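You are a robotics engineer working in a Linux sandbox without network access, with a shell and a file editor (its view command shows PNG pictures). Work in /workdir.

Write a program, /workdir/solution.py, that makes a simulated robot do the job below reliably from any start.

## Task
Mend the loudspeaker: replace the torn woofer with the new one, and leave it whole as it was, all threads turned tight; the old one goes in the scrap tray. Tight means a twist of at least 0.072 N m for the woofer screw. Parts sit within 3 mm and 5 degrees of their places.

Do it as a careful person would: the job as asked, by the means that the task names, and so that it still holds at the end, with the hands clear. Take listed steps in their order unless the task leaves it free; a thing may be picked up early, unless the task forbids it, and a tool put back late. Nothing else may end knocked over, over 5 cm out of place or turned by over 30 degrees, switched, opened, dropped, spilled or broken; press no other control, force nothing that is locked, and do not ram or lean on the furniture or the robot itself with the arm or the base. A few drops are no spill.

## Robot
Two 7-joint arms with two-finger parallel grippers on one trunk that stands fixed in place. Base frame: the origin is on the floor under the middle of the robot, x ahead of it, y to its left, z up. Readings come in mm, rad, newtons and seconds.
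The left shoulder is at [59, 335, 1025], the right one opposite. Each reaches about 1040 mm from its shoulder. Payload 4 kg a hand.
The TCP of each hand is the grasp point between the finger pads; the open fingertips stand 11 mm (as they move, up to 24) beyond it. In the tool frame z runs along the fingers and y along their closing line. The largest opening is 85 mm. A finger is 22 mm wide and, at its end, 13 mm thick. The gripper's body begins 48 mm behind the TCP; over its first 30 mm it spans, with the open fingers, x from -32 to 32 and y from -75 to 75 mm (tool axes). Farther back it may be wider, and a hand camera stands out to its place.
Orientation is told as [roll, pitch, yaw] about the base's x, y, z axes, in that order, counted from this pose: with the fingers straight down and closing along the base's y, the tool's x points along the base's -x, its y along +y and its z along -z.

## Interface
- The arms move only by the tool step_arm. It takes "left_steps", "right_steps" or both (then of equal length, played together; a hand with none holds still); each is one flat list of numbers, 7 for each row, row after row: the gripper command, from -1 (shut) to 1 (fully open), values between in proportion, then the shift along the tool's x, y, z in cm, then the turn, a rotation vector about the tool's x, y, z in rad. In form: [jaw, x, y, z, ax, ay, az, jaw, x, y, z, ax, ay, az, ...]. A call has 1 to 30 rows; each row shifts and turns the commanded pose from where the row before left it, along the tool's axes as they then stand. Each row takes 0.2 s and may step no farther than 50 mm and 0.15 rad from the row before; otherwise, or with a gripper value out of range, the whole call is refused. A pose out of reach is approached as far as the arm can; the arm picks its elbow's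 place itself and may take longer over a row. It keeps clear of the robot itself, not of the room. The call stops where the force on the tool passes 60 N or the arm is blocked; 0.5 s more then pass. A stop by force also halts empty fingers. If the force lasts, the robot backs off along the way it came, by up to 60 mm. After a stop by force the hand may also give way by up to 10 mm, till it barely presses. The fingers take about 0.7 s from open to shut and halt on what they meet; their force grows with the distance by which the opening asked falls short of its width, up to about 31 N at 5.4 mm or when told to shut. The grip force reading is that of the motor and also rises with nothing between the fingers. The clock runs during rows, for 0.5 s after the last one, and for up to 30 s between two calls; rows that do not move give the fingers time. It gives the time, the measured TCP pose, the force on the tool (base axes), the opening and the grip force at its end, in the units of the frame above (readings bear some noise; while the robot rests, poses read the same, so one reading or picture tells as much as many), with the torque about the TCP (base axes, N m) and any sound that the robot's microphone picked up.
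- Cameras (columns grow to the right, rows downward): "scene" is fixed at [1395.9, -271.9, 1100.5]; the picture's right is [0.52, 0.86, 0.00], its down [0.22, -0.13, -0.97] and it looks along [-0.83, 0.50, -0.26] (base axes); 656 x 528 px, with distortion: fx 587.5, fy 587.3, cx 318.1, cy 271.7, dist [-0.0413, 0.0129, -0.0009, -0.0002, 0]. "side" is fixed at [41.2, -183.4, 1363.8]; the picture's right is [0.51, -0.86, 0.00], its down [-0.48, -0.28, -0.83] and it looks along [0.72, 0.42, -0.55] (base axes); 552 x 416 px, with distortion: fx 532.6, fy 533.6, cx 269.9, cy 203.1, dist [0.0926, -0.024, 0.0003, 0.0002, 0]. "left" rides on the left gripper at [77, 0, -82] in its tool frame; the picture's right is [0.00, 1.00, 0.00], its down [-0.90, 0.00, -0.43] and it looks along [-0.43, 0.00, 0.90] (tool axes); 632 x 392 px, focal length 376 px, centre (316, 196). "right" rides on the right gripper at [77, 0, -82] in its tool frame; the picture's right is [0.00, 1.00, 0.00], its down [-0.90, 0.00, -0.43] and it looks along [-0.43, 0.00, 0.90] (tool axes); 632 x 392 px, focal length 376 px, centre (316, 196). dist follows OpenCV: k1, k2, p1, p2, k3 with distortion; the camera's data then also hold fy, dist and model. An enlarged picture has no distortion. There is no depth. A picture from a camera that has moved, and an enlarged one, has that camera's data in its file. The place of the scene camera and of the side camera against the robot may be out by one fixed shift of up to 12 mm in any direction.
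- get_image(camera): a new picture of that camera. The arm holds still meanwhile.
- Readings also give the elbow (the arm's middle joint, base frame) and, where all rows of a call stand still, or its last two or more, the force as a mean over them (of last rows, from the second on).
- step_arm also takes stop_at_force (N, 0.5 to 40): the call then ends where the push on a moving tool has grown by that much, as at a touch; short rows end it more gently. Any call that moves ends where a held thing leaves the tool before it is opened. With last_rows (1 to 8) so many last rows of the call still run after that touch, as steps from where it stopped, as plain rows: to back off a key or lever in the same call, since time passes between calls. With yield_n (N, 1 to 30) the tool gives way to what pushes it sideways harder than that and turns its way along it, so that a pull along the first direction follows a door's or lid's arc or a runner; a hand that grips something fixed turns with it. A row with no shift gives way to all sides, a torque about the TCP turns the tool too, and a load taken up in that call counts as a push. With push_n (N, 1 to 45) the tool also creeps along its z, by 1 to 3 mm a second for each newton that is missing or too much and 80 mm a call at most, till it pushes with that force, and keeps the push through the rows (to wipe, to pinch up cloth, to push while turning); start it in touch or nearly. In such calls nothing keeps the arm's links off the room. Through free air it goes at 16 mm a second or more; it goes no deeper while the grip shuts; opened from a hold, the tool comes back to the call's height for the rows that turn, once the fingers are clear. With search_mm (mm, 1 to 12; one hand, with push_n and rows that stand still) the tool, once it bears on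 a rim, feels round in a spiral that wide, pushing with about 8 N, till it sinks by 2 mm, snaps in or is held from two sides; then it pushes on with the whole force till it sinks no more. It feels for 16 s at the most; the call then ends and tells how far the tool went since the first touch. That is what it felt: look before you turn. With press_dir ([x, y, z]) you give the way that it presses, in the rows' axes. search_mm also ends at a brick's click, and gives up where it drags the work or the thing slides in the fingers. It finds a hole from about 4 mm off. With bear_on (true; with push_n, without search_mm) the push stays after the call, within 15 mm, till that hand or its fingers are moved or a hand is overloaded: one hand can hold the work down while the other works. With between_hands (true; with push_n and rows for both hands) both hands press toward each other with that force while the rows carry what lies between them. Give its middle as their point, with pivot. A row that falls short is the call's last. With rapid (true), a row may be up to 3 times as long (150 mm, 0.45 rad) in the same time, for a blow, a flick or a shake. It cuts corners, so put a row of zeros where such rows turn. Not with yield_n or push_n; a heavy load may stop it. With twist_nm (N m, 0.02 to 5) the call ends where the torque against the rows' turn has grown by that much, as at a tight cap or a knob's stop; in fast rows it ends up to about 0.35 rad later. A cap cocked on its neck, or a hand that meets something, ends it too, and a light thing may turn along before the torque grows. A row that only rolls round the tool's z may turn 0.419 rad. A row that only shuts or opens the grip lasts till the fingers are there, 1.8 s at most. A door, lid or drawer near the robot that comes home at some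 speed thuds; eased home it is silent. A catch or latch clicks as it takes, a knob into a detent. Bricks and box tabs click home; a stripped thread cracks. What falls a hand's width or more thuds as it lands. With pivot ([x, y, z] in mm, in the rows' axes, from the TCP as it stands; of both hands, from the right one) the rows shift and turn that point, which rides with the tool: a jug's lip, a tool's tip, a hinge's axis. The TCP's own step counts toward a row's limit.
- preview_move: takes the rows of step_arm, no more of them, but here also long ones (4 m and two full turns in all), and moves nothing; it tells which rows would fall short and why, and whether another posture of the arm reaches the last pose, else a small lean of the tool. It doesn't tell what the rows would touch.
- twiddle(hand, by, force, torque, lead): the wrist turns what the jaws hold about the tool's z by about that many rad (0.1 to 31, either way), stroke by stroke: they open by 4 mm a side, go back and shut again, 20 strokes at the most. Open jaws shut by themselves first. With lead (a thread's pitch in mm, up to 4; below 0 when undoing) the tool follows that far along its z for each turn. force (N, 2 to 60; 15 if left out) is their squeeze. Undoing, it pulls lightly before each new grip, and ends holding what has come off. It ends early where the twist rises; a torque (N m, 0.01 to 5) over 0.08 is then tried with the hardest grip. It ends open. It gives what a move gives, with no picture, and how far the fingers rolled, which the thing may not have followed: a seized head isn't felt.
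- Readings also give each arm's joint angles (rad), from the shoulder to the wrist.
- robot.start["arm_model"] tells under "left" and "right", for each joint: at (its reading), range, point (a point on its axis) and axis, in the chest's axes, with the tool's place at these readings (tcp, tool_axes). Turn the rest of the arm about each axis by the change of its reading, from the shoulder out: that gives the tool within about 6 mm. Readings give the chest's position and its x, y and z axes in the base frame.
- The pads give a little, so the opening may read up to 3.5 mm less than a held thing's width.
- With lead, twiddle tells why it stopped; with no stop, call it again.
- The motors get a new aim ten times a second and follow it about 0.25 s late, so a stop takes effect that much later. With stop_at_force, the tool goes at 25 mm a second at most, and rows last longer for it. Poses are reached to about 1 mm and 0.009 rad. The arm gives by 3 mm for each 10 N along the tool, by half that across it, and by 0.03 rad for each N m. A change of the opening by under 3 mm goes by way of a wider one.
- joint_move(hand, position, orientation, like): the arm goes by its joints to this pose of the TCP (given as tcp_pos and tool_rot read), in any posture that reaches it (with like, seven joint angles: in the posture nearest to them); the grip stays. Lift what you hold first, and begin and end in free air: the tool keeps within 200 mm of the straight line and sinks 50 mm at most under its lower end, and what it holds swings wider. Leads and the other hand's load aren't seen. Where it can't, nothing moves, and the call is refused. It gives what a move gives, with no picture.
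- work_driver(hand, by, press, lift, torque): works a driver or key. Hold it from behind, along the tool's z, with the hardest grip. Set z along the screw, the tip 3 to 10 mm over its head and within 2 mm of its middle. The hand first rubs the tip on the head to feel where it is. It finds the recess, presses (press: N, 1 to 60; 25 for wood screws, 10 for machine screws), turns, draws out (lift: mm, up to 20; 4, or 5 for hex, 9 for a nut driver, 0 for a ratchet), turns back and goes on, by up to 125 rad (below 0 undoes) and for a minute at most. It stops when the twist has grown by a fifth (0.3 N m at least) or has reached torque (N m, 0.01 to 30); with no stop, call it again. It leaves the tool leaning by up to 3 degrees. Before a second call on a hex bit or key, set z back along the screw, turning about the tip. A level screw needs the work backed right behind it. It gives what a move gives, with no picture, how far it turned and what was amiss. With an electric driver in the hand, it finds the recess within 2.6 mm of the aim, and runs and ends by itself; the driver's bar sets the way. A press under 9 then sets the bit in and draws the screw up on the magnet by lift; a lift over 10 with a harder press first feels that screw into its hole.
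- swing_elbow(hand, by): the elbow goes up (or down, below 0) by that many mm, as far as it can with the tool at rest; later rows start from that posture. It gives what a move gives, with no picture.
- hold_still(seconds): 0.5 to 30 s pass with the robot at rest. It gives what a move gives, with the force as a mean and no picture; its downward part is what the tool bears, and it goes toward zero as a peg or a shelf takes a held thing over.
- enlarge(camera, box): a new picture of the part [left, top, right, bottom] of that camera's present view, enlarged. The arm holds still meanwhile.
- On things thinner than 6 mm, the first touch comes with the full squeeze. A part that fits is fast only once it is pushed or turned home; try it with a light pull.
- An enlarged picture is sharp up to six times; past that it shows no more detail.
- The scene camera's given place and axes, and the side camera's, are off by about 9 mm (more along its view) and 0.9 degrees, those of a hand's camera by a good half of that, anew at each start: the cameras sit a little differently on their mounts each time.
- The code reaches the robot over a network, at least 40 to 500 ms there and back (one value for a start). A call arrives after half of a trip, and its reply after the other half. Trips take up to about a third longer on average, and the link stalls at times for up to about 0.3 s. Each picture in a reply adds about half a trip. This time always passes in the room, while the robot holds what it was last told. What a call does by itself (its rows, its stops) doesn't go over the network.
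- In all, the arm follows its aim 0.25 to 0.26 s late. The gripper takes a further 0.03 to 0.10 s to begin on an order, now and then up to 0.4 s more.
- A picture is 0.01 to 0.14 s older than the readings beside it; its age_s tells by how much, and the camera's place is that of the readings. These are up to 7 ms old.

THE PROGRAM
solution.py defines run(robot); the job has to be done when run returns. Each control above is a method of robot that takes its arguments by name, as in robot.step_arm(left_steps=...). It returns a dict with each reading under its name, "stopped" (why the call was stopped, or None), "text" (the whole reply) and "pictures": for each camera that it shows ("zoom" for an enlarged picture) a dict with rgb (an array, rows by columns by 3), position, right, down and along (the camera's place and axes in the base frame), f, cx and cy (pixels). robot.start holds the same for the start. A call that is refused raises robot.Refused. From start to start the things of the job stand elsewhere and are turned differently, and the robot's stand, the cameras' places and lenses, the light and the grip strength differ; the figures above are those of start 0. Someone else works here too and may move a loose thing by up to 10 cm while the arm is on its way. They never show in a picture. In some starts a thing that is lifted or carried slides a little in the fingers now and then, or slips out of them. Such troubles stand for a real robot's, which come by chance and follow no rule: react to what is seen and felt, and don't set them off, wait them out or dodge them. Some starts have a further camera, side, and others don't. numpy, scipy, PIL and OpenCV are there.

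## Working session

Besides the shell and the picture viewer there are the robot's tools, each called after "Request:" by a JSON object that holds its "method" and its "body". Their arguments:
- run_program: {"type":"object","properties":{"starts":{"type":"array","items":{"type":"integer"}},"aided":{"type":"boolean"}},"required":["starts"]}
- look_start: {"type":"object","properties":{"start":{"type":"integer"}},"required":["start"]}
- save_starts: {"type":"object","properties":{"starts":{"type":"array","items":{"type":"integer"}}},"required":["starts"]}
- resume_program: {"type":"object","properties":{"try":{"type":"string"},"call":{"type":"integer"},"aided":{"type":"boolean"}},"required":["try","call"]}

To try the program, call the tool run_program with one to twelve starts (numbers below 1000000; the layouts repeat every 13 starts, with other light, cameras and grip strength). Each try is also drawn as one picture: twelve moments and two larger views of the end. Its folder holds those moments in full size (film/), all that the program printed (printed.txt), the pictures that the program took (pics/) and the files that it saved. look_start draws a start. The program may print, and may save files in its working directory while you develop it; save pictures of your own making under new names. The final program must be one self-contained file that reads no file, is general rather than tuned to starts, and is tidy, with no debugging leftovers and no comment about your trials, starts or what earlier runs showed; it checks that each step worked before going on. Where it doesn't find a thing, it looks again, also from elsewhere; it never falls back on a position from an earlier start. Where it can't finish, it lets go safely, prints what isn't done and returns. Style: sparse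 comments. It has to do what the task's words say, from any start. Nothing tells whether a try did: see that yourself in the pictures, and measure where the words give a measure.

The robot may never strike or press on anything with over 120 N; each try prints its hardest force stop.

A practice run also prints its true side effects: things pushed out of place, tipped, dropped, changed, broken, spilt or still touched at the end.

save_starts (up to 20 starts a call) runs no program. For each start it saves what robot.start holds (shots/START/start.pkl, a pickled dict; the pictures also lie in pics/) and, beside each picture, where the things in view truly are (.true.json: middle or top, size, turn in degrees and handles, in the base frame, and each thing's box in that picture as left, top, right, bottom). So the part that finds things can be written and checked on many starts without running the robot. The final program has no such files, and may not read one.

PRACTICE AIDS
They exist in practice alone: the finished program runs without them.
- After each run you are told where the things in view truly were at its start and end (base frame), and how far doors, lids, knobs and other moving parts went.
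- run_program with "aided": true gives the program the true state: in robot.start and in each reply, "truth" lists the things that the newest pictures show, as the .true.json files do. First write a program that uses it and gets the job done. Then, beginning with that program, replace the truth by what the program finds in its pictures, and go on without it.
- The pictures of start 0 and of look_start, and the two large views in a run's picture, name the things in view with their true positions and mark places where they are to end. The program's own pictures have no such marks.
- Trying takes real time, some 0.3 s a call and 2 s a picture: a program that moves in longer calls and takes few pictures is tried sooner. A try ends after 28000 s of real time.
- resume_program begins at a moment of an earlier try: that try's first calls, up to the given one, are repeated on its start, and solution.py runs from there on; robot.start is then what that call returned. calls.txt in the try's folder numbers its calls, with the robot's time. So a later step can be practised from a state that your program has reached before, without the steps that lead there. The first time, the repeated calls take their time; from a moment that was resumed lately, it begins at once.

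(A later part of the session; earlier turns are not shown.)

```bash
cd /workdir; cat src/a_geo.py src/b_vis.py; cat dev/shim.py
```

```text
"""Replace the loudspeaker's torn woofer, using the left hand and its camera; the right hand flips the driver's bar."""
from contextlib import suppress
from typing import NamedTuple

import cv2
import numpy as np
from scipy.optimize import least_squares
from scipy.spatial.transform import Rotation

X, Y, UP = np.eye(3)
ZERO = np.zeros(3)
FLIP = np.diag([-1.0, 1.0, -1.0])
SHOULDER = np.array([60.0, 335.0, 1025.0])
DEG = np.pi / 180
CAMERA_AT = np.array([76.9, 0.0, -81.6])
CAMERA_AXES = np.array([[0, 1, 0], [-0.90259, 0, -0.43051], [-0.43051, 0, 0.90259]]).T
FINGERTIPS, FINGER_CORNER = np.array([0.0, 0.0, 22.0]), np.array([-11.0, 0.0, 22.0])
WRIST, REACH = np.array([0.0, 0.0, -309.0]), 726
HAND_BALLS = np.array([[0, 42, -55, 20], [0, -42, -55, 20], [0, 0, -90, 45], [0, 0, -150, 46], [0, 0, -215, 48],
                       [70, 0, -95, 24], [50, 0, -150, 36]])

# Sizes of the parts in mm. The cabinet's own frame lies on its upper face, in the middle of the woofer.
CABINET_HEIGHT, WOOFER_HEIGHT, BLOCK_HEIGHT, TRAY_HEIGHT, TRAY_FLOOR, HOLE_DEPTH = 130, 51, 70, 30, 4, 64
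DRIVER_LENGTH, DRIVER_GRIP, BAR_HEIGHT, SCREW_LENGTH, SCREW_GRIP, PITCH = 220.25, 197, 102, 16, 13.5, 0.8
FLANGE, TIGHT_HEAD, LOOSE_HEAD, LYING_HEIGHT = 1, 5, 10, 47
PROOF_TWIST = 0.13
CORNERS = [(-39, 39), (39, -39), (39, 39), (-39, -39)]
PARKING = {(-39, 39): (-55, 136), (39, 39): (55, 136), (39, -39): (55, 86), (-39, -39): (-55, 86)}


class Trouble(Exception):
    pass


class Slipped(Trouble):
    pass


def rot(vector):
    return Rotation.from_rotvec(vector).as_matrix()


def rotvec(R):
    return Rotation.from_matrix(R).as_rotvec()


def heading(angle):
    return np.array([np.cos(angle), np.sin(angle), 0.0])


def bearing(vector):
    return np.arctan2(vector[1], vector[0])


def level(point, z):
    return np.array([point[0], point[1], z], float)


def apart(a, b):
    return np.hypot(a[0] - b[0], a[1] - b[1])


def wrap(angle, period=2 * np.pi):
    return (angle + period / 2) % period - period / 2


def radial(point, shoulder=SHOULDER):
    return bearing(point - shoulder)


def attitude(yaw, lean=0.0, toward=None):
    """Fingers down and turned by yaw, then swung by lean toward a heading (the yaw itself if none)."""
    swing = np.cross(heading(yaw if toward is None else toward), UP)
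    return rot(lean * swing) @ rot(yaw * UP) @ FLIP


def best_of(places, enough=0.0):
    return max((place for place in places if place and place.support >= enough), key=lambda p: p.support, default=None)


def around(step, count):
    """No offset first, then rings of offsets."""
    rings = [step * ring * heading(k * np.pi / (2 * ring) + k % 2 * np.pi * (ring == 2))
             for ring in (1, 2) for k in range(4 * ring)]
    return ([ZERO] + rings)[:count]


class Place:
    """Where a level thing stands: a point of it and its turn about the vertical."""

    def __init__(self, origin, yaw, support=0.0):
        self.origin, self.yaw, self.support = np.array(origin, float), yaw, support
        self.R = rot(yaw * UP)

    def at(self, x=0.0, y=0.0, z=0.0):
        return self.origin + self.R @ [x, y, z]

    def local(self, point):
        return self.R.T @ (point - self.origin)


# An outline has one row for each edge point: its place, the direction across the edge, the direction
# along it, and the mix of red, green and blue that rises across it (none where any change will do).
LIGHT = np.array([1.0, 1.0, 1.0]) / 3
WARM = np.array([1.0, 0.0, -1.0])
BROWN = np.array([0.7, 0.0, -1.4])
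RED = np.array([1.0, -1.0, 0.0])
ANY = ZERO


def line(a, b, across, rise, step, inset=0.0):
    length = np.linalg.norm(np.subtract(b, a))
    along, count = np.subtract(b, a) / length, max(2, round((length - 2 * inset) / step))
    spaced = inset + (np.arange(count) + 0.5) / count * (length - 2 * inset)
    return np.array([[*(a + s * along), *across / np.linalg.norm(across), *along, *rise] for s in spaced])


def polygon(corners, rise, step, inset=0.0, normal=UP):
    """Sides of a polygon that runs anticlockwise about normal; rise grows outward."""
    sides = zip(np.array(corners, float), np.roll(corners, -1, 0))
    return np.vstack([line(a, b, np.cross(b - a, normal), rise, step, inset) for a, b in sides])


def rectangle(width, depth, rise, step, inset=0.0, middle=(0, 0, 0)):
    corners = np.array([[1, 1, 0], [-1, 1, 0], [-1, -1, 0], [1, -1, 0]]) * [width / 2, depth / 2, 0]
    return polygon(corners + middle, rise, step, inset)


def circle(radius, rise, count, middle=(0, 0, 0)):
    turns = np.arange(count) * 2 * np.pi / count
    return np.array([[*(middle + radius * heading(a)), *heading(a), *heading(a + np.pi / 2), *rise] for a in turns])


def plus(reach, half, rise, z=0.0):
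    arm = np.array([[reach, -half, z], [reach, half, z], [half, half, z]])
    return polygon(np.vstack([arm @ rot(k * np.pi / 2 * UP).T for k in range(4)]), rise, 0.7, 0.6)


def lying_woofer():
    """The woofer on its side, with its plug toward +x, as it shows from above."""
    edges = [circle(29, WARM, 48, (0, 0, -51))[15:34]]
    edges[0][:, 3:6] = -UP
    for side in (Y, -Y):
        edges += [line(30 * side - 48 * UP, 30 * side - 32 * UP, side, WARM, 2),
                  line(49 * side - 42 * X - 2 * UP, 49 * side + 42 * X - 2 * UP, side, WARM, 7),
                  line(34 * side - 49 * X - 4 * UP, 46 * side - 49 * X - 4 * UP, -UP, WARM, 2),
                  line(16 * side + 49 * X, 44 * side + 49 * X, UP, WARM, 4)]
    edges = np.vstack(edges)
    edges[:, :9] = (edges[:, :9].reshape(-1, 3) @ rot(68 * DEG * Y).T).reshape(-1, 9)
    return edges


CROSS = plus(5, 1.12, -Y)
PANEL = polygon([[21.1, -13, 126], [21.1, 13, 126], [21.1, 13, 190], [21.1, -13, 190]], X, 1, 1.5, X)
DRIVER = np.vstack([PANEL, plus(5, 1.12, -Y, DRIVER_LENGTH)])
BLOCK_HOLE = circle(5.5, LIGHT, 24)
SCREW_HEAD = circle(2.85, LIGHT, 32)
SCREW = np.vstack([circle(2.8, LIGHT, 24, SCREW_LENGTH * UP), circle(3.55, -LIGHT, 24, SCREW_LENGTH * UP),
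                   circle(2.35, ANY, 36, 0.9 * UP)[np.arange(-6, 7)],
                   *(line(2.43 * side + 1.5 * UP, 2.43 * side + 6.5 * UP, side, ANY, 0.6) for side in (Y, -Y))])
CONE = circle(34.15, WARM, 72)
WOOFER = np.vstack([CONE, rectangle(97.8, 97.8, X + WARM / 2, 3, 9)])
LYING_WOOFER = lying_woofer()
BOX = np.vstack([circle(33.3, LIGHT, 60, (0, 102, 1.5)), rectangle(150, 230, BROWN, 6, 3, (0, 40, 0))])
CABINET = np.vstack([BOX, rectangle(100, 100, LIGHT, 5, 8, (0, 0, 0.5))])
OPEN_CABINET = np.vstack([BOX] + [circle(4, -WARM, 16, (x, y, -3)) for x, y in CORNERS])
TRAY = rectangle(170, 170, -RED, 6, 15)


class Mount(NamedTuple):
    """How the left hand's camera sits."""
    seat: np.ndarray = CAMERA_AT  # its told place, in the tool's axes
    bias: np.ndarray = ZERO  # what the arm's readings add to its told places
    shift: np.ndarray = ZERO  # its true place and turn from the told ones, in its own axes
    turn: np.ndarray = ZERO


class View:
    """A picture of the left hand's camera."""

    def __init__(self, picture, mount):
        axes = Rotation.from_matrix(np.array([picture[k] for k in ('right', 'down', 'along')]).T).as_matrix()
        told = picture['position'] + mount.bias
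        self.eye, self.axes = told + axes @ mount.shift, axes @ rot(mount.turn)
        self.tool_axes = axes @ CAMERA_AXES.T
        self.tcp = told - self.tool_axes @ mount.seat
        self.f = picture['f']
        self.centre = np.array([picture['cx'], picture['cy']]) - 0.5
        self.rgb = cv2.GaussianBlur(np.float32(picture['rgb']), (0, 0), 0.8)

    def pixel(self, points):
        v = (points - self.eye) @ self.axes
        return self.centre + self.f * v[..., :2] / np.maximum(v[..., 2:], 1.0)

    def in_hand(self, origin, R):
        return self.tool_axes.T @ (origin - self.tcp), self.tool_axes.T @ R

    def in_room(self, origin, R):
        return self.tcp + self.tool_axes @ origin, self.tool_axes @ R

    def sample(self, pixels):
        pixels = np.float32(np.clip(pixels, -9, 9999))
        return cv2.remap(self.rgb, pixels[..., 0], pixels[..., 1], cv2.INTER_LINEAR, borderValue=(np.nan,) * 3)

    def from_above(self, middle, reach, grain):
        """The level plane through middle as a map: rows run along y, columns along x."""
        steps = np.arange(-round(reach / grain), round(reach / grain) + 1) * grain
        points = middle + steps[None, :, None] * X + steps[:, None, None] * Y
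        return self.sample(self.pixel(points)), points

    def edges(self, points, along, across, rise, reach):
        """For each point, the strongest edge within reach (mm): its pixel, its normal and its contrast."""
        at = self.pixel(points)
        tangent = self.pixel(points + 0.1 * along) - at
        normal = tangent[:, ::-1] * [1, -1] / np.linalg.norm(tangent, axis=1, keepdims=True)
        scale = np.sum((self.pixel(points + 0.1 * across) - at) * normal, 1) * 10
        normal *= np.sign(scale)[:, None]
        half = int(np.clip(2 * reach * np.median(abs(scale)), 4, 120)) + 3
        steps = np.arange(-half, half + 1) / 2
        rgb = self.sample(at[:, None] + steps[None, :, None] * normal[:, None])
        seen = ~np.isnan(rgb).any((1, 2))
        rgb = np.nan_to_num(rgb)
        change = rgb[:, 4:] - rgb[:, :-4]
        slope = np.where(rise.any(1)[:, None], np.einsum('nmc,nc->nm', change, rise), abs(change).max(2))
        rows, best = np.arange(len(at)), slope[:, 1:-1].argmax(1) + 1
        a, b, c = (slope[rows, best + k] for k in (-1, 0, 1))
        offset = steps[best + 2] + np.clip((a - c) / np.minimum(a - 2 * b + c, -1e-6), -1, 1) / 4
        contrast = b / (rgb[rows, best + 2].mean(1) + 15) * (seen & (b >= a) & (b >= c))
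        return at + offset[:, None] * normal, normal, contrast, abs(scale)

    def fit(self, outline, pose, guess, reaches, stiffness=0.0):
        """Adjust the numbers that pose() takes till the outline lies on edges; also gives the share that does."""
        guess = np.array(guess, float)
        numbers = guess
        for reach in reaches:
            origin, R = pose(numbers)
            found, normal, contrast, scale = self.edges(
                origin + outline[:, :3] @ R.T, outline[:, 6:9] @ R.T, outline[:, 3:6] @ R.T, outline[:, 9:], reach)
            weight = np.clip(contrast / 0.08 - 0.5, 0, 1)
            slack = max(0.4, reach * np.median(scale) / 4)

            def misses(numbers):
                origin, R = pose(numbers)
                return np.sum((self.pixel(origin + outline[:, :3] @ R.T) - found) * normal, 1)

            numbers = least_squares(lambda n: np.append(weight * misses(n), (stiffness + 1e-3) * (n - guess)),
                                    numbers, loss='cauchy', f_scale=slack, x_scale='jac', max_nfev=15).x
        return numbers, np.mean((weight > 0.5) * (abs(misses(numbers)) < np.maximum(0.8, 0.4 * scale)))

    def settle(self, outline, place, reaches=(3, 1.5, 1)):
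        """Shift a level outline onto the edges, and turn it too unless it is round."""
        turns = float(np.ptp(np.linalg.norm(outline[:, :2], axis=1)) > 0.1)

        def pose(n):
            return place.origin + level(n, 0), rot((place.yaw + turns * n[2]) * UP)

        numbers, support = self.fit(outline, pose, ZERO, reaches)
        return Place(pose(numbers)[0], place.yaw + turns * numbers[2], support)

    def settle_free(self, outline, origin, R, reaches, stiffness):
        """As settle, for a thing that may also be tilted, higher or lower."""
        middle = outline[:, :3].mean(0)

        def pose(n):
            turned = R @ rot(n[3:] / 100)
            return origin + R @ (middle + n[:3]) - turned @ middle, turned

        numbers, support = self.fit(outline, pose, np.zeros(6), reaches, stiffness)
        return *pose(numbers), support

    def search(self, outline, middle, reach, yaws, grain):
        """The place within reach of middle, at its height, where the outline fits best."""
        size = int(np.abs(outline[:, :3]).max() * 1.5 / grain) + 2
        rgb, points = self.from_above(middle, reach + size * grain, grain)
        rgb = cv2.GaussianBlur(rgb, (0, 0), 1.0)
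        rises, kind = np.unique(outline[:, 9:], axis=0, return_inverse=True)
        fields = []
        for rise in rises:
            slope = np.dstack(np.gradient(rgb @ rise)[::-1])
            slope /= np.linalg.norm(slope, axis=2, keepdims=True) + 0.04 * (rgb.mean(2, keepdims=True) + 15)
            fields.append(np.float32(np.nan_to_num(slope)))
        best = []
        for yaw in yaws:
            R = rot(yaw * UP)
            rays = middle + outline[:, :3] @ R.T - self.eye
            flat = self.eye - middle + rays * (middle - self.eye)[2] / rays[:, 2:]
            cells = np.clip(np.int32(np.round(flat[:, :2] / grain)) + size, 0, 2 * size)
            score = 0
            for k, field in enumerate(fields):
                stencil, mine = np.zeros((2 * size + 1, 2 * size + 1, 2), np.float32), kind.ravel() == k
                np.add.at(stencil, (cells[mine, 1], cells[mine, 0]), (outline[mine, 3:6] @ R.T)[:, :2])
                score = score + cv2.matchTemplate(field, stencil, cv2.TM_CCORR)
            _, top, _, (column, row) = cv2.minMaxLoc(score)
            best.append((top, yaw, points[row + size, column + size]))
        _, yaw, origin = max(best, key=lambda b: b[0])
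        return self.settle(outline, Place(origin, yaw), (2 * grain, grain, min(grain, 1.0)))




# ---------------------------------------------------------------- debug shim
import sys, pickle, time, traceback
np.set_printoptions(suppress=True, precision=2, linewidth=220)
_T = {}; _S = []; _N = [0, 0.0]; _JOB = []
def say(*a):
    with open('log.txt', 'a') as f: f.write(' '.join(str(v) for v in a) + '\n')
def _stack():
    f = sys._getframe(1); names = []
    while f:
        n = f.f_code.co_name
        if hasattr(Job, n) and not n.startswith('_') and n not in ('mend', 'picture', 'enlarged', 'travel', 'find_bearings', 'drive_screws', 'undo_screws', 'take_out_screws', 'put_in_screws', 'tighten_screws', 'put_back_driver'): names.append(n)
        f = f.f_back
    return '/'.join(names[::-1])
def _learn(rep):
    sc = [t for t in rep.get('truth') or [] if t['name'] == 'woofer screw']
    if 'truth' in rep: _S[:] = sc
    for t in rep.get('truth') or []:
        o = _T.get(t['name']); j = _JOB[0] if _JOB else None
        if o and 'centre' in t and t['name'] in ('spare loudspeaker', 'tool block', 'scrap tray', 'cross screwdriver', 'leaflet', 'screw stand', 'new woofer', 'torn woofer', 'electric cross screwdriver') and 'centre' in o:
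            d = np.array(t['centre']) - o['centre']; held = j and j.hand.holding and j.hand.holding in t['name'] and t['name'] != 'cross screwdriver'
            if (np.linalg.norm(d) > 1.5 or abs(t['tilt'] - o['tilt']) > 2) and not held and 'woofer' + 'x' not in t['name']: say('#MOVED', t['name'], t['centre'], d, t['yaw'], 'tilt', t['tilt'], 'since', o['n'])
        _T[t['name']] = dict(t, n=_N[0])
_DROP = {}; _PATH = [0.0]
def _inject(s, name, kw):
    """practice only: open the fingers by themselves after a set path with a thing in the hand"""
    j = _JOB[0] if _JOB else None
    if not j or name != 'step_arm' or 'left_steps' not in kw: return kw
    what = j.hand.holding
    if not what or not _DROP.get(what) or len(kw) > 1: return kw
    rows = np.reshape(kw['left_steps'], (-1, 7)).copy(); path = np.cumsum(10 * np.linalg.norm(rows[:, 1:4], axis=1))
    if path[-1] < _DROP[what][0]:
        _DROP[what][0] -= path[-1]; return kw
    k = int(np.argmax(path >= _DROP[what].pop(0)))
    rows = rows[:k + 2]; rows[k:, 0] = (s.last['left_width'] + 14) / 42.5 - 1
    rows = np.vstack([rows[:25], [[rows[-1, 0], 0, 0, 0, 0, 0, 0]], [[-1, 0, 0, 0, 0, 0, 0]] * 4])
    if k > 23: rows[23:26, 0] = (s.last['left_width'] + 14) / 42.5 - 1
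    say('#DROP', what, 'row', k)
    return dict(left_steps=[float(v) for v in rows.ravel()])
class Spy:
    def __init__(s, robot): s.r = robot; s.start = robot.start; s.Refused = robot.Refused; s.last = robot.start; _learn(robot.start)
    def __getattr__(s, name):
        def call(**kw):
            kw = _inject(s, name, kw)
            rep = getattr(s.r, name)(**kw); _N[0] += 1; _learn(rep); tag = _stack()
            if 'left_tcp_pos' in rep:
                s.last = rep; _N[1] = rep['clock']; side = 'right' if 'right_steps' in kw else kw.get('hand', 'left')
                m = [l[:150] for l in rep['text'].split('\n') if l and not l.startswith(('left_', 'right_', 'chest', 'clock', 'truth')) and 'allow a turn' not in l]
                m = ['TOUCH' if 'changed by as much' in l else 'TWIST ' + l[:18] if 'torque grew' in l else l for l in m]
                o = {k: v for k, v in kw.items() if not k.endswith('_steps') and k != 'press_dir'}
                say(' ', _N[0], '%.0f' % rep['clock'], tag, side[0], len(kw.get(side + '_steps', [])) // 7, o or '', np.array(rep[side + '_tcp_pos']), 'F', np.array(rep[side + '_force']), 'Tz', rep[side + '_torque'][2], 'w', rep[side + '_width'], 'j %.2f %.2f' % tuple(rep[side + '_joint angles'][3::3]), '!! ' + str(m) if m else '')
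            else:
                j = _JOB[0]; pic = list(rep['pictures'].values())[0]; pic = dict(pic, rgb=cv2.imencode('.png', pic['rgb'])[1])
                with open('data.pkl', 'ab') as f:
                    pickle.dump(dict(n=_N[0], tag=tag, kind=name, pic=pic, truth=rep.get('truth'), mount=tuple(j.mount), table=j.table, cabinet=j.cabinet and (j.cabinet.origin, j.cabinet.yaw), read={k: v for k, v in s.last.items() if k.startswith(('left_', 'right_'))}), f)
                say(' ', _N[0], name, tag)
            return rep
        return call
def _wrap(cls, name, after):
    inner = getattr(cls, name)
    def outer(s, *a, **k):
        r = inner(s, *a, **k)
        try: after(s, r, *a, **k)
        except Exception as e: say('shim', name, repr(e))
        return r
    setattr(cls, name, outer)
def _name(o): return next((k for k, v in globals().items() if v is o), '?')
def _cab(j, r, *a, **k):
    t = _T.get('spare loudspeaker')
    if not t: return say('# cabinet', j.cabinet.origin, '%.2f' % (j.cabinet.yaw / DEG), 'sup %.2f' % j.cabinet.support)
    t = _T['spare loudspeaker']; c = Place(level(t['centre'], 870), t['yaw'] * DEG).at(0, -40)
    say('# cabinet', j.cabinet.origin, '%.2f' % (j.cabinet.yaw / DEG), 'sup %.2f' % j.cabinet.support, 'err', j.cabinet.origin - c, t['yaw'], 'screws', [((j.cabinet.R.T @ (s['centre'] - j.cabinet.origin)).round(1).tolist(), s['tilt']) for s in _S])
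def _drv(j, r, view):
    t = _T.get('electric cross screwdriver shaft'); tip = view.in_room(j.tip, j.driver_axes)[0]
    say('# driver', j.tip, j.driver_axes[:, 2], 'err', tip - t['pivot'] if t and t['n'] == _N[0] else None)
def _wfr(j, r, view, held):
    o, R = view.in_room(*r)
    if not _T: return say('# woofer', r[0], 'moved', r[0] - held[0], 'tilt', R[:2, 2] / DEG)
    t = min((_T[n] for n in ('new woofer', 'torn woofer') if n in _T), key=lambda t: np.linalg.norm(t['centre'] - o))
    say('# woofer', r[0], 'moved', r[0] - held[0], 'tilt', R[:2, 2] / DEG, 'err', o - t['centre'] - 18 * UP, t['tilt'], 'yaw %.1f' % (np.arctan2(R[1, 0], R[0, 0]) / DEG), t['yaw'])
def _press(a, r, *x, **k):
    j = _JOB[0]; tip = a.at(j.tip); c = j.cabinet; q = c.R.T @ (tip - c.origin); q[:2] -= 39 * np.sign(q[:2]); say('#    tip', q)
def _put(a, r, point, target, *x, **k): say('#    put miss', a.at(point) - target)
_wrap(Job, 'measure_driver', _drv); _wrap(Arm, 'press', _press); _wrap(Job, 'find_cabinet', _cab); _wrap(Job, 'measure_woofer', _wfr); _wrap(Arm, 'put', _put)
_wrap(Job, 'calibrate', lambda j, r: say('# mount', j.mount.seat, j.mount.bias, j.mount.shift, j.mount.turn * 1e3, 'table %.2f' % j.table))
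_wrap(Job, 'feed', lambda j, r, point, goal, *a: say('# feed', r, j.hand.at(point) - goal))
_wrap(View, 'search', lambda v, r, o, *a: say('# search', _name(o), r.origin, '%.1f' % (r.yaw / DEG), 'sup %.2f' % r.support))
_wrap(View, 'settle', lambda v, r, o, *a: say('#    settle', _name(o), r.origin, '%.1f' % (r.yaw / DEG), 'sup %.2f' % r.support) if sys._getframe(2).f_code.co_name != 'search' else None)
_wrap(View, 'settle_free', lambda v, r, o, *a: say('#    free', _name(o), r[0], 'sup %.2f' % r[2]) if o is not SCREW else None)
def _head(j, r, head, *a):
    r = r[0] if r else None
    t = min(_S, key=lambda t: np.linalg.norm(t['centre'] - head)) if _S else None
    say('# head', None if r is None else (r - head)[:2], 'true', t and (t['centre'] - head + 8 * UP, t['tilt'], t['yaw']))
_wrap(Job, 'see_heads', _head)
def _lean(j, r, grip):
    t = min(_S, key=lambda t: np.linalg.norm(t['centre'] - grip)) if _S else None
    say('# lean', r / DEG, 'true', t and (t['centre'] - grip + 5.5 * UP, t['tilt']))
_wrap(Job, 'screw_lean', _lean)
_wrap(Job, '__init__', lambda j, r, *a: _JOB.insert(0, j))
_run = run
_print = print
def print(*a): say('PRINT', *a); _print(*a)
def run(robot):
    try: _run(Spy(robot))
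    except Exception: say(traceback.format_exc()); raise
```

```bash
cd /workdir; ls runs | tail -14; cat dev/lg.sh; grep -n "seat_woofer\|# woofer\|# feed" runs/057_start167/log.txt | cut -c1-210 | head -40
```

```text
056_start338
056_start339
057_start158
057_start159
057_start160
057_start161
057_start162
057_start163
057_start164
057_start165
057_start166
057_start167
057_start168
057_start169
#!/bin/bash
# lg.sh run from to : compact log between call numbers
awk -v a=$2 -v b=$3 '/^  [0-9]+ /{n=$1} n>=a && n<=b' /workdir/runs/$1/log.txt | sed -E 's/  +/ /g; s/\[ /[/g; s/ \]/]/g; s/stop_at_force/saf/; s/\x27//g; s/ screws \[\(/ S (/' | cut -c1-${4:-190}
337:  217 368 fit_new_woofer/seat_woofer/carry l 17  [644.2   8.7 976.7] F [ 0.7  0.2 -4.5] Tz -0.01 w 19.8 j 1.05 -0.07 
338:  218 get_image fit_new_woofer/seat_woofer
340:# woofer [-1.16  0.01 23.93] moved [-0.23  0.2   0.46] tilt [0.27 0.26]
342:  219 370 fit_new_woofer/seat_woofer l 3  [643.3   9.4 951.9] F [-0.2  0.  -4.1] Tz 0.02 w 19.8 j 1.11 -0.07 
343:  220 371 fit_new_woofer/seat_woofer l 2  [645.8   8.  949.8] F [ 0.3  0.3 -3.4] Tz 0.01 w 19.8 j 1.10 -0.07 
345:  221 374 fit_new_woofer/seat_woofer l 13 {'stop_at_force': 3} [647.6   6.8 904.2] F [-0.3  0.1 -4.2] Tz 0.0 w 19.8 j 1.16 -0.08 
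346:  222 375 fit_new_woofer/seat_woofer/feed l 2  [647.1   6.1 898.5] F [ 0.4  0.3 -4.7] Tz -0.01 w 19.8 j 1.17 -0.09 
347:  223 376 fit_new_woofer/seat_woofer/feed l 2  [645.6   7.2 899.4] F [-0.9  0.5 -4.7] Tz -0.05 w 19.8 j 1.18 -0.09 
348:  224 377 fit_new_woofer/seat_woofer/feed l 2  [645.2   8.1 898.9] F [ 0.   0.2 -5. ] Tz 0.01 w 19.8 j 1.19 -0.09 
350:  225 379 fit_new_woofer/seat_woofer/feed l 6 {'stop_at_force': 2} [645.2   8.9 895.9] F [-1.5  0.1 -3.1] Tz -0.03 w 19.8 j 1.19 -0.09 !! ['TOUCH']
351:  226 380 fit_new_woofer/seat_woofer/feed l 2  [644.9   9.9 899.2] F [ 0.3  0.7 -3.9] Tz -0.02 w 19.8 j 1.19 -0.08 
352:  227 381 fit_new_woofer/seat_woofer/feed l 2  [644.    8.6 898.9] F [-0.6 -0.5 -4. ] Tz 0.01 w 19.8 j 1.20 -0.08 
353:  228 382 fit_new_woofer/seat_woofer/feed l 2  [644.8   7.7 898.9] F [-1.2 -0.5 -3.9] Tz -0.01 w 19.8 j 1.19 -0.08 
354:  229 383 fit_new_woofer/seat_woofer/feed l 2  [644.9   7.7 899.1] F [-0.1 -0.4 -3.6] Tz 0.0 w 19.8 j 1.19 -0.08 
355:  230 384 fit_new_woofer/seat_woofer/feed l 2  [645.3   8.1 899.1] F [ 0.4  0.  -4.2] Tz 0.0 w 19.8 j 1.18 -0.09 
357:  231 386 fit_new_woofer/seat_woofer/feed l 6 {'stop_at_force': 2} [644.8   7.5 895.6] F [ 1.   0.9 -3.9] Tz -0.04 w 19.8 j 1.19 -0.09 !! ['TOUCH']
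358:  232 386 fit_new_woofer/seat_woofer/feed l 2  [644.7   8.6 898.9] F [ 0.5  0.1 -4.6] Tz 0.0 w 19.8 j 1.18 -0.09 
359:  233 388 fit_new_woofer/seat_woofer/feed l 2  [645.3   7.5 899.6] F [ 0.7 -0.4 -4.9] Tz -0.02 w 19.8 j 1.18 -0.09 
361:  234 389 fit_new_woofer/seat_woofer/feed l 6 {'stop_at_force': 2} [645.2   6.9 897.2] F [ 0.4 -0.1 -3.6] Tz 0.0 w 19.8 j 1.18 -0.09 !! ['TOUCH']
362:  235 390 fit_new_woofer/seat_woofer/feed l 2  [645.2   7.2 899.3] F [ 0.2  0.  -3.2] Tz 0.01 w 19.8 j 1.18 -0.09 
363:  236 391 fit_new_woofer/seat_woofer/feed l 2  [647.    7.3 898.4] F [ 0.1 -0.8 -4.1] Tz -0.02 w 19.8 j 1.18 -0.08 
364:  237 392 fit_new_woofer/seat_woofer/feed l 2  [646.8   7.2 898.3] F [ 0.7  0.7 -4.7] Tz 0.0 w 19.8 j 1.18 -0.08 
365:  238 393 fit_new_woofer/seat_woofer/feed l 2  [645.4   7.9 899.1] F [-0.4 -0.5 -4.1] Tz -0.02 w 19.8 j 1.19 -0.08 
366:  239 394 fit_new_woofer/seat_woofer/feed l 2  [645.6   7.8 899.5] F [ 0.9  0.1 -4.7] Tz -0.01 w 19.8 j 1.19 -0.08 
368:  240 396 fit_new_woofer/seat_woofer/feed l 6 {'stop_at_force': 2} [646.3   7.9 894.3] F [-0.2  0.5 -3.3] Tz -0.04 w 19.8 j 1.19 -0.08 !! ['TOUCH']
369:# feed True [ 0.97 -0.07  0.14]
370:  241 398 fit_new_woofer/seat_woofer l 4  [646.3   7.9 894.2] F [ 0.8 -0.3 -0.1] Tz -0.01 w 34.0 j 1.19 -0.08 
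371:  242 399 fit_new_woofer/seat_woofer l 4  [647.2   6.5 939.7] F [-0.1 -1.  -0.3] Tz 0.02 w 34.0 j 1.11 -0.07 
409:# feed True [ 0.19  0.5  -0.6 ]
511:# feed False [ 1.15 -1.35  8.7 ]
```

```bash
cd /workdir; n=$(grep -n "put_in_screws\|insert_screw" runs/057_start167/log.txt | head -1 | cut -d: -f1); tail -n +$((n-14)) runs/057_start167/log.txt | cut -c1-200 | grep -v "put miss" | head -110; cat dev/z1.py
```

```text
  236 391 fit_new_woofer/seat_woofer/feed l 2  [647.    7.3 898.4] F [ 0.1 -0.8 -4.1] Tz -0.02 w 19.8 j 1.18 -0.08 
  237 392 fit_new_woofer/seat_woofer/feed l 2  [646.8   7.2 898.3] F [ 0.7  0.7 -4.7] Tz 0.0 w 19.8 j 1.18 -0.08 
  238 393 fit_new_woofer/seat_woofer/feed l 2  [645.4   7.9 899.1] F [-0.4 -0.5 -4.1] Tz -0.02 w 19.8 j 1.19 -0.08 
  239 394 fit_new_woofer/seat_woofer/feed l 2  [645.6   7.8 899.5] F [ 0.9  0.1 -4.7] Tz -0.01 w 19.8 j 1.19 -0.08 
  240 396 fit_new_woofer/seat_woofer/feed l 6 {'stop_at_force': 2} [646.3   7.9 894.3] F [-0.2  0.5 -3.3] Tz -0.04 w 19.8 j 1.19 -0.08 !! ['TOUCH']
# feed True [ 0.97 -0.07  0.14]
  241 398 fit_new_woofer/seat_woofer l 4  [646.3   7.9 894.2] F [ 0.8 -0.3 -0.1] Tz -0.01 w 34.0 j 1.19 -0.08 
  242 399 fit_new_woofer/seat_woofer l 4  [647.2   6.5 939.7] F [-0.1 -1.  -0.3] Tz 0.02 w 34.0 j 1.11 -0.07 
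  243 401 fit_new_woofer/find_cabinet l 6  [ 595.3   73.  1020.6] F [-0.1  0.5 -0.7] Tz -0.01 w 34.0 j 1.28 -0.04 
  244 get_image fit_new_woofer/find_cabinet
#    settle CABINET [650.11   5.86 869.77] 6.1 sup 0.78
# cabinet [650.11   5.86 869.77] 6.08 sup 0.78
#    settle CONE [650.95   5.68 870.77] 0.0 sup 1.00
  245 406 insert_screw/pick_screw/find_cabinet l 23  [ 621.2   44.5 1030.1] F [-1.1  0.1  0.1] Tz 0.0 w 24.0 j 1.00 2.29 
  246 get_image insert_screw/pick_screw/find_cabinet
#    settle CABINET [649.99   5.65 869.77] 6.0 sup 0.85
# cabinet [649.99   5.65 869.77] 5.97 sup 0.85
  247 409 insert_screw/pick_screw l 10  [586.5  85.6 917.5] F [ 0.2 -0.2  0.7] Tz -0.01 w 24.0 j 1.30 1.46 
  248 enlarge insert_screw/pick_screw/see_heads
#    settle SCREW_HEAD [586.5   85.8  885.77] 0.0 sup 0.91
# head [-0.13  0.56] true None
  249 410 insert_screw/pick_screw l 2  [586.5  85.6 913. ] F [0.2 1.1 0.1] Tz -0.02 w 24.0 j 1.32 1.46 
  250 412 insert_screw/pick_screw l 4 {'stop_at_force': 3} [587.1  85.5 904.8] F [ 0.4 -0.4  0.4] Tz -0.02 w 24.0 j 1.33 1.45 
  251 413 insert_screw/pick_screw l 2  [586.   84.8 904.3] F [0.4 0.1 0.5] Tz 0.01 w 24.0 j 1.33 1.45 
  252 414 insert_screw/pick_screw l 4  [586.   84.8 904.3] F [ 0.2  0.  -0.3] Tz 0.01 w 9.1 j 1.32 1.45 
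  253 416 insert_screw/pick_screw l 5 {'stop_at_force': 6} [586.1  83.8 916.5] F [-1.   0.3 -0.4] Tz -0.02 w 9.1 j 1.30 1.46 
  254 417 insert_screw/pick_screw l 2  [585.8  83.6 925.2] F [ 0.1 -1.1 -1.2] Tz 0.02 w 9.1 j 1.29 1.47 
  255 420 insert_screw/carry_screw l 11  [611.8 -36.5 914. ] F [1.7 0.7 0.1] Tz 0.01 w 9.1 j 1.17 2.17 
  256 enlarge insert_screw/carry_screw/screw_lean
# lean [-0. -0.  0.] true None
  257 425 insert_screw/feed l 2  [615.2 -37.6 907.4] F [0.1 0.6 0.4] Tz 0.02 w 9.1 j 1.17 2.17 
  258 426 insert_screw/feed l 2  [614.5 -37.8 907.9] F [-0.1  0.   0.2] Tz 0.0 w 9.1 j 1.16 2.16 
  259 427 insert_screw/feed l 2  [614.9 -36.1 906.8] F [ 0.1 -0.1 -1.4] Tz 0.01 w 9.1 j 1.16 2.16 
  260 428 insert_screw/feed l 2  [615.3 -37.2 907.8] F [-0.4  0.1  0. ] Tz 0.0 w 9.1 j 1.16 2.17 
  261 431 insert_screw/feed l 10 {'stop_at_force': 1.5} [614.8 -37.7 901.1] F [-0.2  0.2  1.2] Tz 0.02 w 9.1 j 1.17 2.16 !! ['TOUCH']
  262 432 insert_screw/feed l 3  [614.6 -37.5 907.8] F [ 0.4  0.3 -0.9] Tz -0.02 w 9.1 j 1.16 2.16 
  263 433 insert_screw/feed l 2  [613.2 -36.3 906.9] F [ 0.4 -0.1  0.5] Tz -0.01 w 9.1 j 1.17 2.18 
  264 434 insert_screw/feed l 2  [613.7 -37.  906.5] F [-0.4  0.5 -0.1] Tz -0.01 w 9.1 j 1.16 2.18 
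  265 435 insert_screw/feed l 2  [613.2 -38.6 907.7] F [ 0.4 -0.5  0.1] Tz -0.02 w 9.1 j 1.17 2.17 
  266 436 insert_screw/feed l 2  [613.8 -37.3 907.8] F [0.  0.1 0.5] Tz -0.01 w 9.1 j 1.17 2.17 
  267 439 insert_screw/feed l 10 {'stop_at_force': 1.5} [614.4 -36.7 897.7] F [-0.8 -0.7 -0.6] Tz 0.02 w 9.1 j 1.18 2.16 !! ['TOUCH']
# feed True [ 0.19  0.5  -0.6 ]
  268 440 insert_screw/release_screw l 4  [614.5 -36.6 897.7] F [-1.9  0.7 -0.3] Tz 0.02 w 23.6 j 1.18 2.16 
  269 441 insert_screw/release_screw l 3  [612.8 -36.5 912. ] F [-0.4 -0.8  0. ] Tz -0.01 w 23.6 j 1.17 2.18 
  270 enlarge insert_screw/see_heads
#    settle SCREW_HEAD [615.39 -36.95 879.77] 0.0 sup 0.91
# head [0.14 0.25] true None
  271 444 insert_screw/pick_screw/find_cabinet l 7  [ 621.1   47.4 1031.8] F [-1.3  0.7 -1. ] Tz -0.02 w 23.6 j 1.01 2.30 
  272 get_image insert_screw/pick_screw/find_cabinet
#    settle CABINET [650.13   5.63 869.77] 6.0 sup 0.84
# cabinet [650.13   5.63 869.77] 5.96 sup 0.84
  273 446 insert_screw/pick_screw l 7  [699.4  92.1 915.4] F [0.3 0.6 0.1] Tz 0.0 w 23.6 j 1.07 2.23 
  274 enlarge insert_screw/pick_screw/see_heads
#    settle SCREW_HEAD [697.87  94.61 885.77] 0.0 sup 0.84
# head [0.46 0.27] true None
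  275 447 insert_screw/pick_screw l 2  [696.6  94.7 915. ] F [0.3 0.  0.3] Tz -0.05 w 23.6 j 1.09 2.23 
  276 448 insert_screw/pick_screw l 4 {'stop_at_force': 3} [695.   93.7 905.9] F [0.1 1.1 0.9] Tz 0.02 w 23.6 j 1.10 2.21 
  277 449 insert_screw/pick_screw l 2  [695.2  93.3 903.5] F [ 0.4 -0.6 -0.3] Tz -0.01 w 23.6 j 1.11 2.21 
  278 450 insert_screw/pick_screw l 2  [696.8  95.4 903.2] F [-0.7  0.2  0.6] Tz 0.01 w 23.6 j 1.11 2.21 
  279 451 insert_screw/pick_screw l 2  [696.1  93.8 904. ] F [-0.4 -0.5  0. ] Tz -0.01 w 23.6 j 1.10 2.21 
  280 452 insert_screw/pick_screw l 2  [696.9  94.7 903.1] F [-0.1 -0.1  0. ] Tz 0.01 w 23.6 j 1.10 2.21 
  281 454 insert_screw/pick_screw l 4  [697.   94.8 904. ] F [-0.3  0.2 -1. ] Tz 0.01 w 8.9 j 1.10 2.21 
  282 456 insert_screw/pick_screw l 5 {'stop_at_force': 6} [696.9  94.8 915.9] F [-0.8  0.1 -0.1] Tz 0.02 w 8.9 j 1.09 2.22 
  283 457 insert_screw/pick_screw l 2  [697.1  93.9 927.1] F [-0.6 -0.5 -0.1] Tz 0.02 w 8.9 j 1.06 2.24 
  284 459 insert_screw/carry_screw l 7  [692.4 -28.9 914.3] F [-0.1 -0.3  0. ] Tz 0.01 w 8.9 j 0.81 2.31 
  285 enlarge insert_screw/carry_screw/screw_lean
# lean [-0. -0.  0.] true None
  286 464 insert_screw/feed l 2  [692.3 -27.6 907. ] F [ 0.  -0.1  0.5] Tz 0.0 w 8.9 j 0.82 2.31 
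  287 465 insert_screw/feed l 2  [692.7 -28.8 906.7] F [ 0.3  0.2 -0.6] Tz -0.01 w 8.9 j 0.82 2.31 
  288 466 insert_screw/feed l 2  [691.7 -29.  906.8] F [-0.2  0.8 -0.2] Tz 0.0 w 8.9 j 0.82 2.31 
  289 467 insert_screw/feed l 2  [692.9 -29.5 906.9] F [ 0.1  0.3 -0.4] Tz 0.01 w 8.9 j 0.84 2.30 
  290 469 insert_screw/feed l 10 {'stop_at_force': 1.5} [693.2 -29.  900.7] F [-0.3  0.4  0.3] Tz -0.03 w 8.9 j 0.85 2.29 !! ['TOUCH']
  291 470 insert_screw/feed l 3  [693.3 -29.4 906.5] F [ 0.2  0.7 -0.9] Tz 0.0 w 8.9 j 0.84 2.30 
  292 471 insert_screw/feed l 2  [691.4 -29.1 905.5] F [0.2 0.5 0.1] Tz 0.02 w 8.9 j 0.82 2.31 
  293 472 insert_screw/feed l 2  [690.4 -29.6 906.7] F [ 0.4  0.  -0.6] Tz 0.01 w 8.9 j 0.83 2.30 
  294 473 insert_screw/feed l 2  [691.5 -29.  906.3] F [ 0.3 -1.2  0. ] Tz 0.02 w 8.9 j 0.82 2.31 
  295 475 insert_screw/feed l 10 {'stop_at_force': 1.5} [691.4 -30.5 905.1] F [0.3 0.5 0.2] Tz -0.02 w 8.9 j 0.82 2.31 !! ['TOUCH']
  296 476 insert_screw/feed l 2  [692.3 -29.9 906.7] F [ 0.3  1.  -0.2] Tz 0.01 w 8.9 j 0.81 2.31 
  297 477 insert_screw/feed l 2  [692.5 -28.5 906.9] F [ 0.8 -0.3  0.1] Tz 0.03 w 8.9 j 0.83 2.31 
  298 478 insert_screw/feed l 2  [691.8 -28.7 907.2] F [-0.4  0.2  0.3] Tz 0.02 w 8.9 j 0.84 2.30 
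  299 479 insert_screw/feed l 2  [691.7 -29.6 906.5] F [-0.5  0.5  0.4] Tz -0.02 w 8.9 j 0.82 2.31 
  300 480 insert_screw/feed l 2  [692.3 -30.6 906.8] F [-0.3 -0.7  0.4] Tz 0.02 w 8.9 j 0.82 2.30 
  301 482 insert_screw/feed l 10 {'stop_at_force': 1.5} [691.8 -30.5 901.1] F [ 0.7 -0.1  0.2] Tz 0.03 w 8.9 j 0.83 2.29 !! ['TOUCH']
  302 483 insert_screw/feed l 3  [692.5 -31.7 906.9] F [ 0.2  0.  -0.4] Tz 0.02 w 8.9 j 0.81 2.30 
  303 484 insert_screw/feed l 2  [693.6 -28.9 907. ] F [ 0.8 -0.5 -0.1] Tz 0.02 w 8.9 j 0.81 2.31 
  304 485 insert_screw/feed l 2  [693.7 -28.8 907.1] F [-1.7  0.   0.8] Tz 0.01 w 8.9 j 0.83 2.31 
  305 486 insert_screw/feed l 2  [693.8 -28.9 907.3] F [ 0.1 -0.6  0. ] Tz 0.01 w 8.9 j 0.82 2.31 
  306 487 insert_screw/feed l 2  [692.5 -29.1 907.8] F [ 0.3 -0.9  0.5] Tz 0.01 w 8.9 j 0.81 2.31 
  307 489 insert_screw/feed l 10 {'stop_at_force': 1.5} [693.4 -30.3 900.9] F [ 0.9  0.2 -0.1] Tz -0.02 w 8.9 j 0.81 2.31 !! ['TOUCH']
  308 490 insert_screw/feed l 3  [692.3 -30.6 907.4] F [-1.   0.4  0.5] Tz -0.02 w 8.9 j 0.81 2.31 
  309 491 insert_screw/feed l 2  [692.4 -28.  907.6] F [ 0.  -1.1  0.6] Tz -0.02 w 8.9 j 0.83 2.30 
  310 492 insert_screw/feed l 2  [692.3 -28.  907.2] F [ 0.1 -0.7 -0.4] Tz 0.02 w 8.9 j 0.83 2.30 
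  311 493 insert_screw/feed l 2  [692.3 -27.9 907.4] F [0.  0.  0.8] Tz 0.0 w 8.9 j 0.83 2.31 
  312 495 insert_screw/feed l 10 {'stop_at_force': 1.5} [691.2 -28.3 903.1] F [ 2.  -0.6  0.5] Tz 0.0 w 8.9 j 0.85 2.30 !! ['TOUCH']
  313 496 insert_screw/feed l 2  [690.5 -27.6 907.2] F [ 0.1 -0.8 -0.8] Tz -0.01 w 8.9 j 0.84 2.30 
  314 497 insert_screw/feed l 2  [690.2 -28.  906.8] F [ 0.3 -0.3  0. ] Tz -0.02 w 8.9 j 0.83 2.31 
  315 498 insert_screw/feed l 2  [690.9 -27.9 907.4] F [0.1 0.6 0.4] Tz -0.02 w 8.9 j 0.83 2.31 
  316 499 insert_screw/feed l 2  [691.3 -28.6 906.9] F [-1.1  0.3  0. ] Tz 0.0 w 8.9 j 0.82 2.31 
  317 500 insert_screw/feed l 2  [691.7 -29.5 907.4] F [ 0.   0.  -0.3] Tz 0.0 w 8.9 j 0.84 2.30 
  318 502 insert_screw/feed l 10 {'stop_at_force': 1.5} [691.7 -30.1 901.1] F [-0.1 -0.8  0.8] Tz 0.02 w 8.9 j 0.85 2.29 !! ['TOUCH']
  319 503 insert_screw/feed l 3  [692.8 -29.3 906.4] F [ 0.4 -0.1  0.9] Tz 0.03 w 8.9 j 0.84 2.30 
  320 504 insert_screw/feed l 2  [693.4 -28.4 906.7] F [ 0.7  0.8 -0.6] Tz -0.01 w 8.9 j 0.81 2.31 
  321 506 insert_screw/feed l 10 {'stop_at_force': 1.5} [693.  -28.5 905.1] F [ 0.5 -0.2  0.7] Tz -0.03 w 8.9 j 0.81 2.31 !! ['TOUCH']
  322 507 insert_screw/feed l 2  [692.4 -29.1 906.5] F [-0.2 -0.1  0.1] Tz -0.01 w 8.9 j 0.81 2.31 
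  323 508 insert_screw/feed l 2  [691.8 -30.9 906.4] F [-0.5 -0.4  0.3] Tz 0.01 w 8.9 j 0.81 2.31 
  324 509 insert_screw/feed l 2  [692.2 -31.  906.8] F [ 0.7 -0.3  0.2] Tz 0.01 w 8.9 j 0.81 2.31 
  325 510 insert_screw/feed l 10 {'stop_at_force': 1.5} [692.1 -30.5 904.4] F [-0.5  0.1  0. ] Tz 0.0 w 8.9 j 0.81 2.31 !! ['TOUCH']
  326 511 insert_screw/feed l 2  [691.7 -29.8 908.2] F [ 0.5 -0.1  0.1] Tz -0.03 w 8.9 j 0.81 2.31 
  327 512 insert_screw/feed l 2  [691.5 -27.6 907.4] F [0.2 0.1 0.3] Tz -0.04 w 8.9 j 0.85 2.30 
  328 513 insert_screw/feed l 2  [690.7 -28.  906.9] F [ 0.8  0.3 -0.1] Tz 0.03 w 8.9 j 0.84 2.30 
import re,glob,sys,numpy as np
rows=[]
for f in sorted(sum([glob.glob(f'/workdir/runs/{p}_*/log.txt') for p in sys.argv[1:]],[])):
    T=open(f).read().split('\n'); vec=lambda s:np.array(re.search(r'\[([^\]]*)\]',s).group(1).split(),float)
    cone=cab=fw=None; tries=[]; n=0; wn=0; ins=False; hs=[]
    for i,l in enumerate(T):
        if l.startswith('# cabinet') and not ins: cab=vec(l)
        if 'settle CONE' in l and not ins: cone=vec(l)-cab if cab is not None else None
        if 'insert_screw' in l: ins=True
        if 'seat_woofer/feed' in l and 'stop_at_force' in l: wn+=1
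        if 'insert_screw/feed' in l and 'stop_at_force' in l: n+=1
        if l.startswith('# feed'):
            if ins: tries.append(n); n=0
            else: fw=vec(l)
    if cone is not None and tries: rows.append((float(np.hypot(*cone[:2])),f.split('/')[-2],cone[:2].round(1),fw.round(1),wn,tries))
for r in sorted(rows,key=lambda r:r[0]): print('%.2f'%r[0],*r[1:])
```

```bash
cd /workdir; python dev/z1.py 045 049 052 057 | awk 'NR%2==0 || NR>36' | cut -c1-110; grep -n "feed l .*stop_at" runs/057_start167/log.txt | tail -13 | cut -c1-130
```

```text
0.08 049_start139 [-0.1 -0. ] [-0.  -0.3 -0.3] 1 [1, 1, 1, 1]
0.13 049_start145 [ 0.  -0.1] [-0.  -0.5 -0.6] 14 [1, 1, 1, 1]
0.18 052_start156 [0.  0.2] [-0.1 -0.  -0.4] 14 [4, 5, 1, 1]
0.27 045_start136 [ 0.1 -0.3] [-0.4 -0.8  0. ] 1 [1, 1, 1, 1]
0.31 057_start158 [ 0.2 -0.2] [ 0.5 -0.8 -0. ] 1 [1, 1, 1, 1]
0.33 049_start143 [ 0.3 -0.2] [ 0.6 -0.3 -0.1] 1 [1, 1, 1, 1]
0.35 045_start127 [-0.4 -0. ] [-0.2 -0.2 -0.3] 3 [2, 1, 1, 3]
0.41 049_start142 [0.4 0.1] [ 0.3 -0.1 -0.3] 1 [1, 2, 1, 2]
0.44 052_start148 [ 0.1 -0.4] [ 0.3 -0.6  0.5] 3 [2, 1, 1, 1]
0.44 052_start146 [-0.4 -0.1] [-0.3 -0.4 -0.4] 1 [1, 1, 1, 1]
0.48 049_start144 [-0.4 -0.2] [-0.4  0.1  0.2] 2 [1, 1, 1, 1]
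0.50 052_start153 [-0.3 -0.4] [-0.8 -0.6 -0.4] 1 [1, 1, 1, 1]
0.57 057_start163 [ 0.3 -0.5] [ 0.  -0.1  0.4] 1 [1, 1, 1, 1]
0.58 057_start165 [0.1 0.6] [ 0.2 -0.  -0.5] 1 [1, 3, 1, 2]
0.61 057_start159 [0.6 0.2] [ 0.2 -0.2 -1. ] 1 [1, 1, 3, 1]
0.69 045_start129 [0.4 0.6] [-0.2  0.3 -0.2] 1 [1, 2, 1, 1]
0.70 052_start151 [0.6 0.2] [ 0.1 -0.3 -0.2] 1 [1, 1, 1, 2]
0.75 057_start166 [0.6 0.5] [ 0.8  0.4 -0.4] 1 [1, 1, 1, 1]
0.75 052_start157 [ 0.7 -0.3] [ 1.  -0.1 -0.2] 1 [1, 2, 1, 1]
0.75 057_start169 [0.7 0.2] [ 0.6  0.  -0.2] 1 [4, 1, 1, 1]
0.79 052_start152 [-0.   0.8] [ 0.   0.3 -0.6] 1 [1, 1, 1, 1]
0.79 057_start160 [ 0.5 -0.6] [ 0.1 -0.6  0.1] 1 [1, 2, 4, 4]
0.82 045_start132 [-0.8  0.2] [-0.7 -0.1  0.1] 2 [1, 3, 1, 2]
0.85 057_start164 [0.5 0.7] [0.4 0.  0.3] 1 [1, 1, 1, 1]
0.86 057_start167 [ 0.8 -0.2] [ 1.  -0.1  0.1] 4 [2, 13]
0.86 045_start133 [ 0.7 -0.4] [ 0.2 -0.8 -0.5] 1 [3, 1, 1, 1]
0.87 052_start147 [-0.8 -0.3] [-0.5 -0.9 -0.4] 1 [2, 1, 5, 1]
0.92 049_start140 [-0.2  0.9] [-0.5  0.8 -0.5] 1 [3]
0.94 049_start138 [0.8 0.5] [ 0.7  0.2 -0.1] 1 [1, 1, 1, 1]
1.20 045_start134 [1.1 0.5] [ 0.9  0.5 -0.1] 1 [1, 1, 5, 1]
442:  290 469 insert_screw/feed l 10 {'stop_at_force': 1.5} [693.2 -29.  900.7] F [-0.3  0.4  0.3] Tz -0.03 w 8.9 j 0.85 2.29 !! [
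448:  295 475 insert_screw/feed l 10 {'stop_at_force': 1.5} [691.4 -30.5 905.1] F [0.3 0.5 0.2] Tz -0.02 w 8.9 j 0.82 2.31 !! ['TO
455:  301 482 insert_screw/feed l 10 {'stop_at_force': 1.5} [691.8 -30.5 901.1] F [ 0.7 -0.1  0.2] Tz 0.03 w 8.9 j 0.83 2.29 !! ['
462:  307 489 insert_screw/feed l 10 {'stop_at_force': 1.5} [693.4 -30.3 900.9] F [ 0.9  0.2 -0.1] Tz -0.02 w 8.9 j 0.81 2.31 !! [
468:  312 495 insert_screw/feed l 10 {'stop_at_force': 1.5} [691.2 -28.3 903.1] F [ 2.  -0.6  0.5] Tz 0.0 w 8.9 j 0.85 2.30 !! ['T
475:  318 502 insert_screw/feed l 10 {'stop_at_force': 1.5} [691.7 -30.1 901.1] F [-0.1 -0.8  0.8] Tz 0.02 w 8.9 j 0.85 2.29 !! ['
479:  321 506 insert_screw/feed l 10 {'stop_at_force': 1.5} [693.  -28.5 905.1] F [ 0.5 -0.2  0.7] Tz -0.03 w 8.9 j 0.81 2.31 !! [
484:  325 510 insert_screw/feed l 10 {'stop_at_force': 1.5} [692.1 -30.5 904.4] F [-0.5  0.1  0. ] Tz 0.0 w 8.9 j 0.81 2.31 !! ['T
490:  330 516 insert_screw/feed l 10 {'stop_at_force': 1.5} [691.8 -27.6 900. ] F [ 1.  -1.  -0.4] Tz -0.02 w 8.9 j 0.84 2.31 !! [
495:  334 521 insert_screw/feed l 10 {'stop_at_force': 1.5} [693.9 -29.4 903.6] F [ 0.  -0.9  0.9] Tz 0.0 w 8.9 j 0.81 2.31 !! ['T
499:  337 525 insert_screw/feed l 10 {'stop_at_force': 1.5} [690.3 -31.  905.1] F [ 0.2 -0.2 -0.2] Tz 0.0 w 8.9 j 0.84 2.29 !! ['T
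503:  340 529 insert_screw/feed l 10 {'stop_at_force': 1.5} [692.9 -27.  901.2] F [ 0.1 -0.3  0.9] Tz 0.01 w 8.9 j 0.83 2.31 !! ['
509:  345 534 insert_screw/feed l 10 {'stop_at_force': 1.5} [693.3 -30.5 905.1] F [-0.3  0.1  0.7] Tz 0.0 w 8.9 j 0.80 2.32 !! ['T
```

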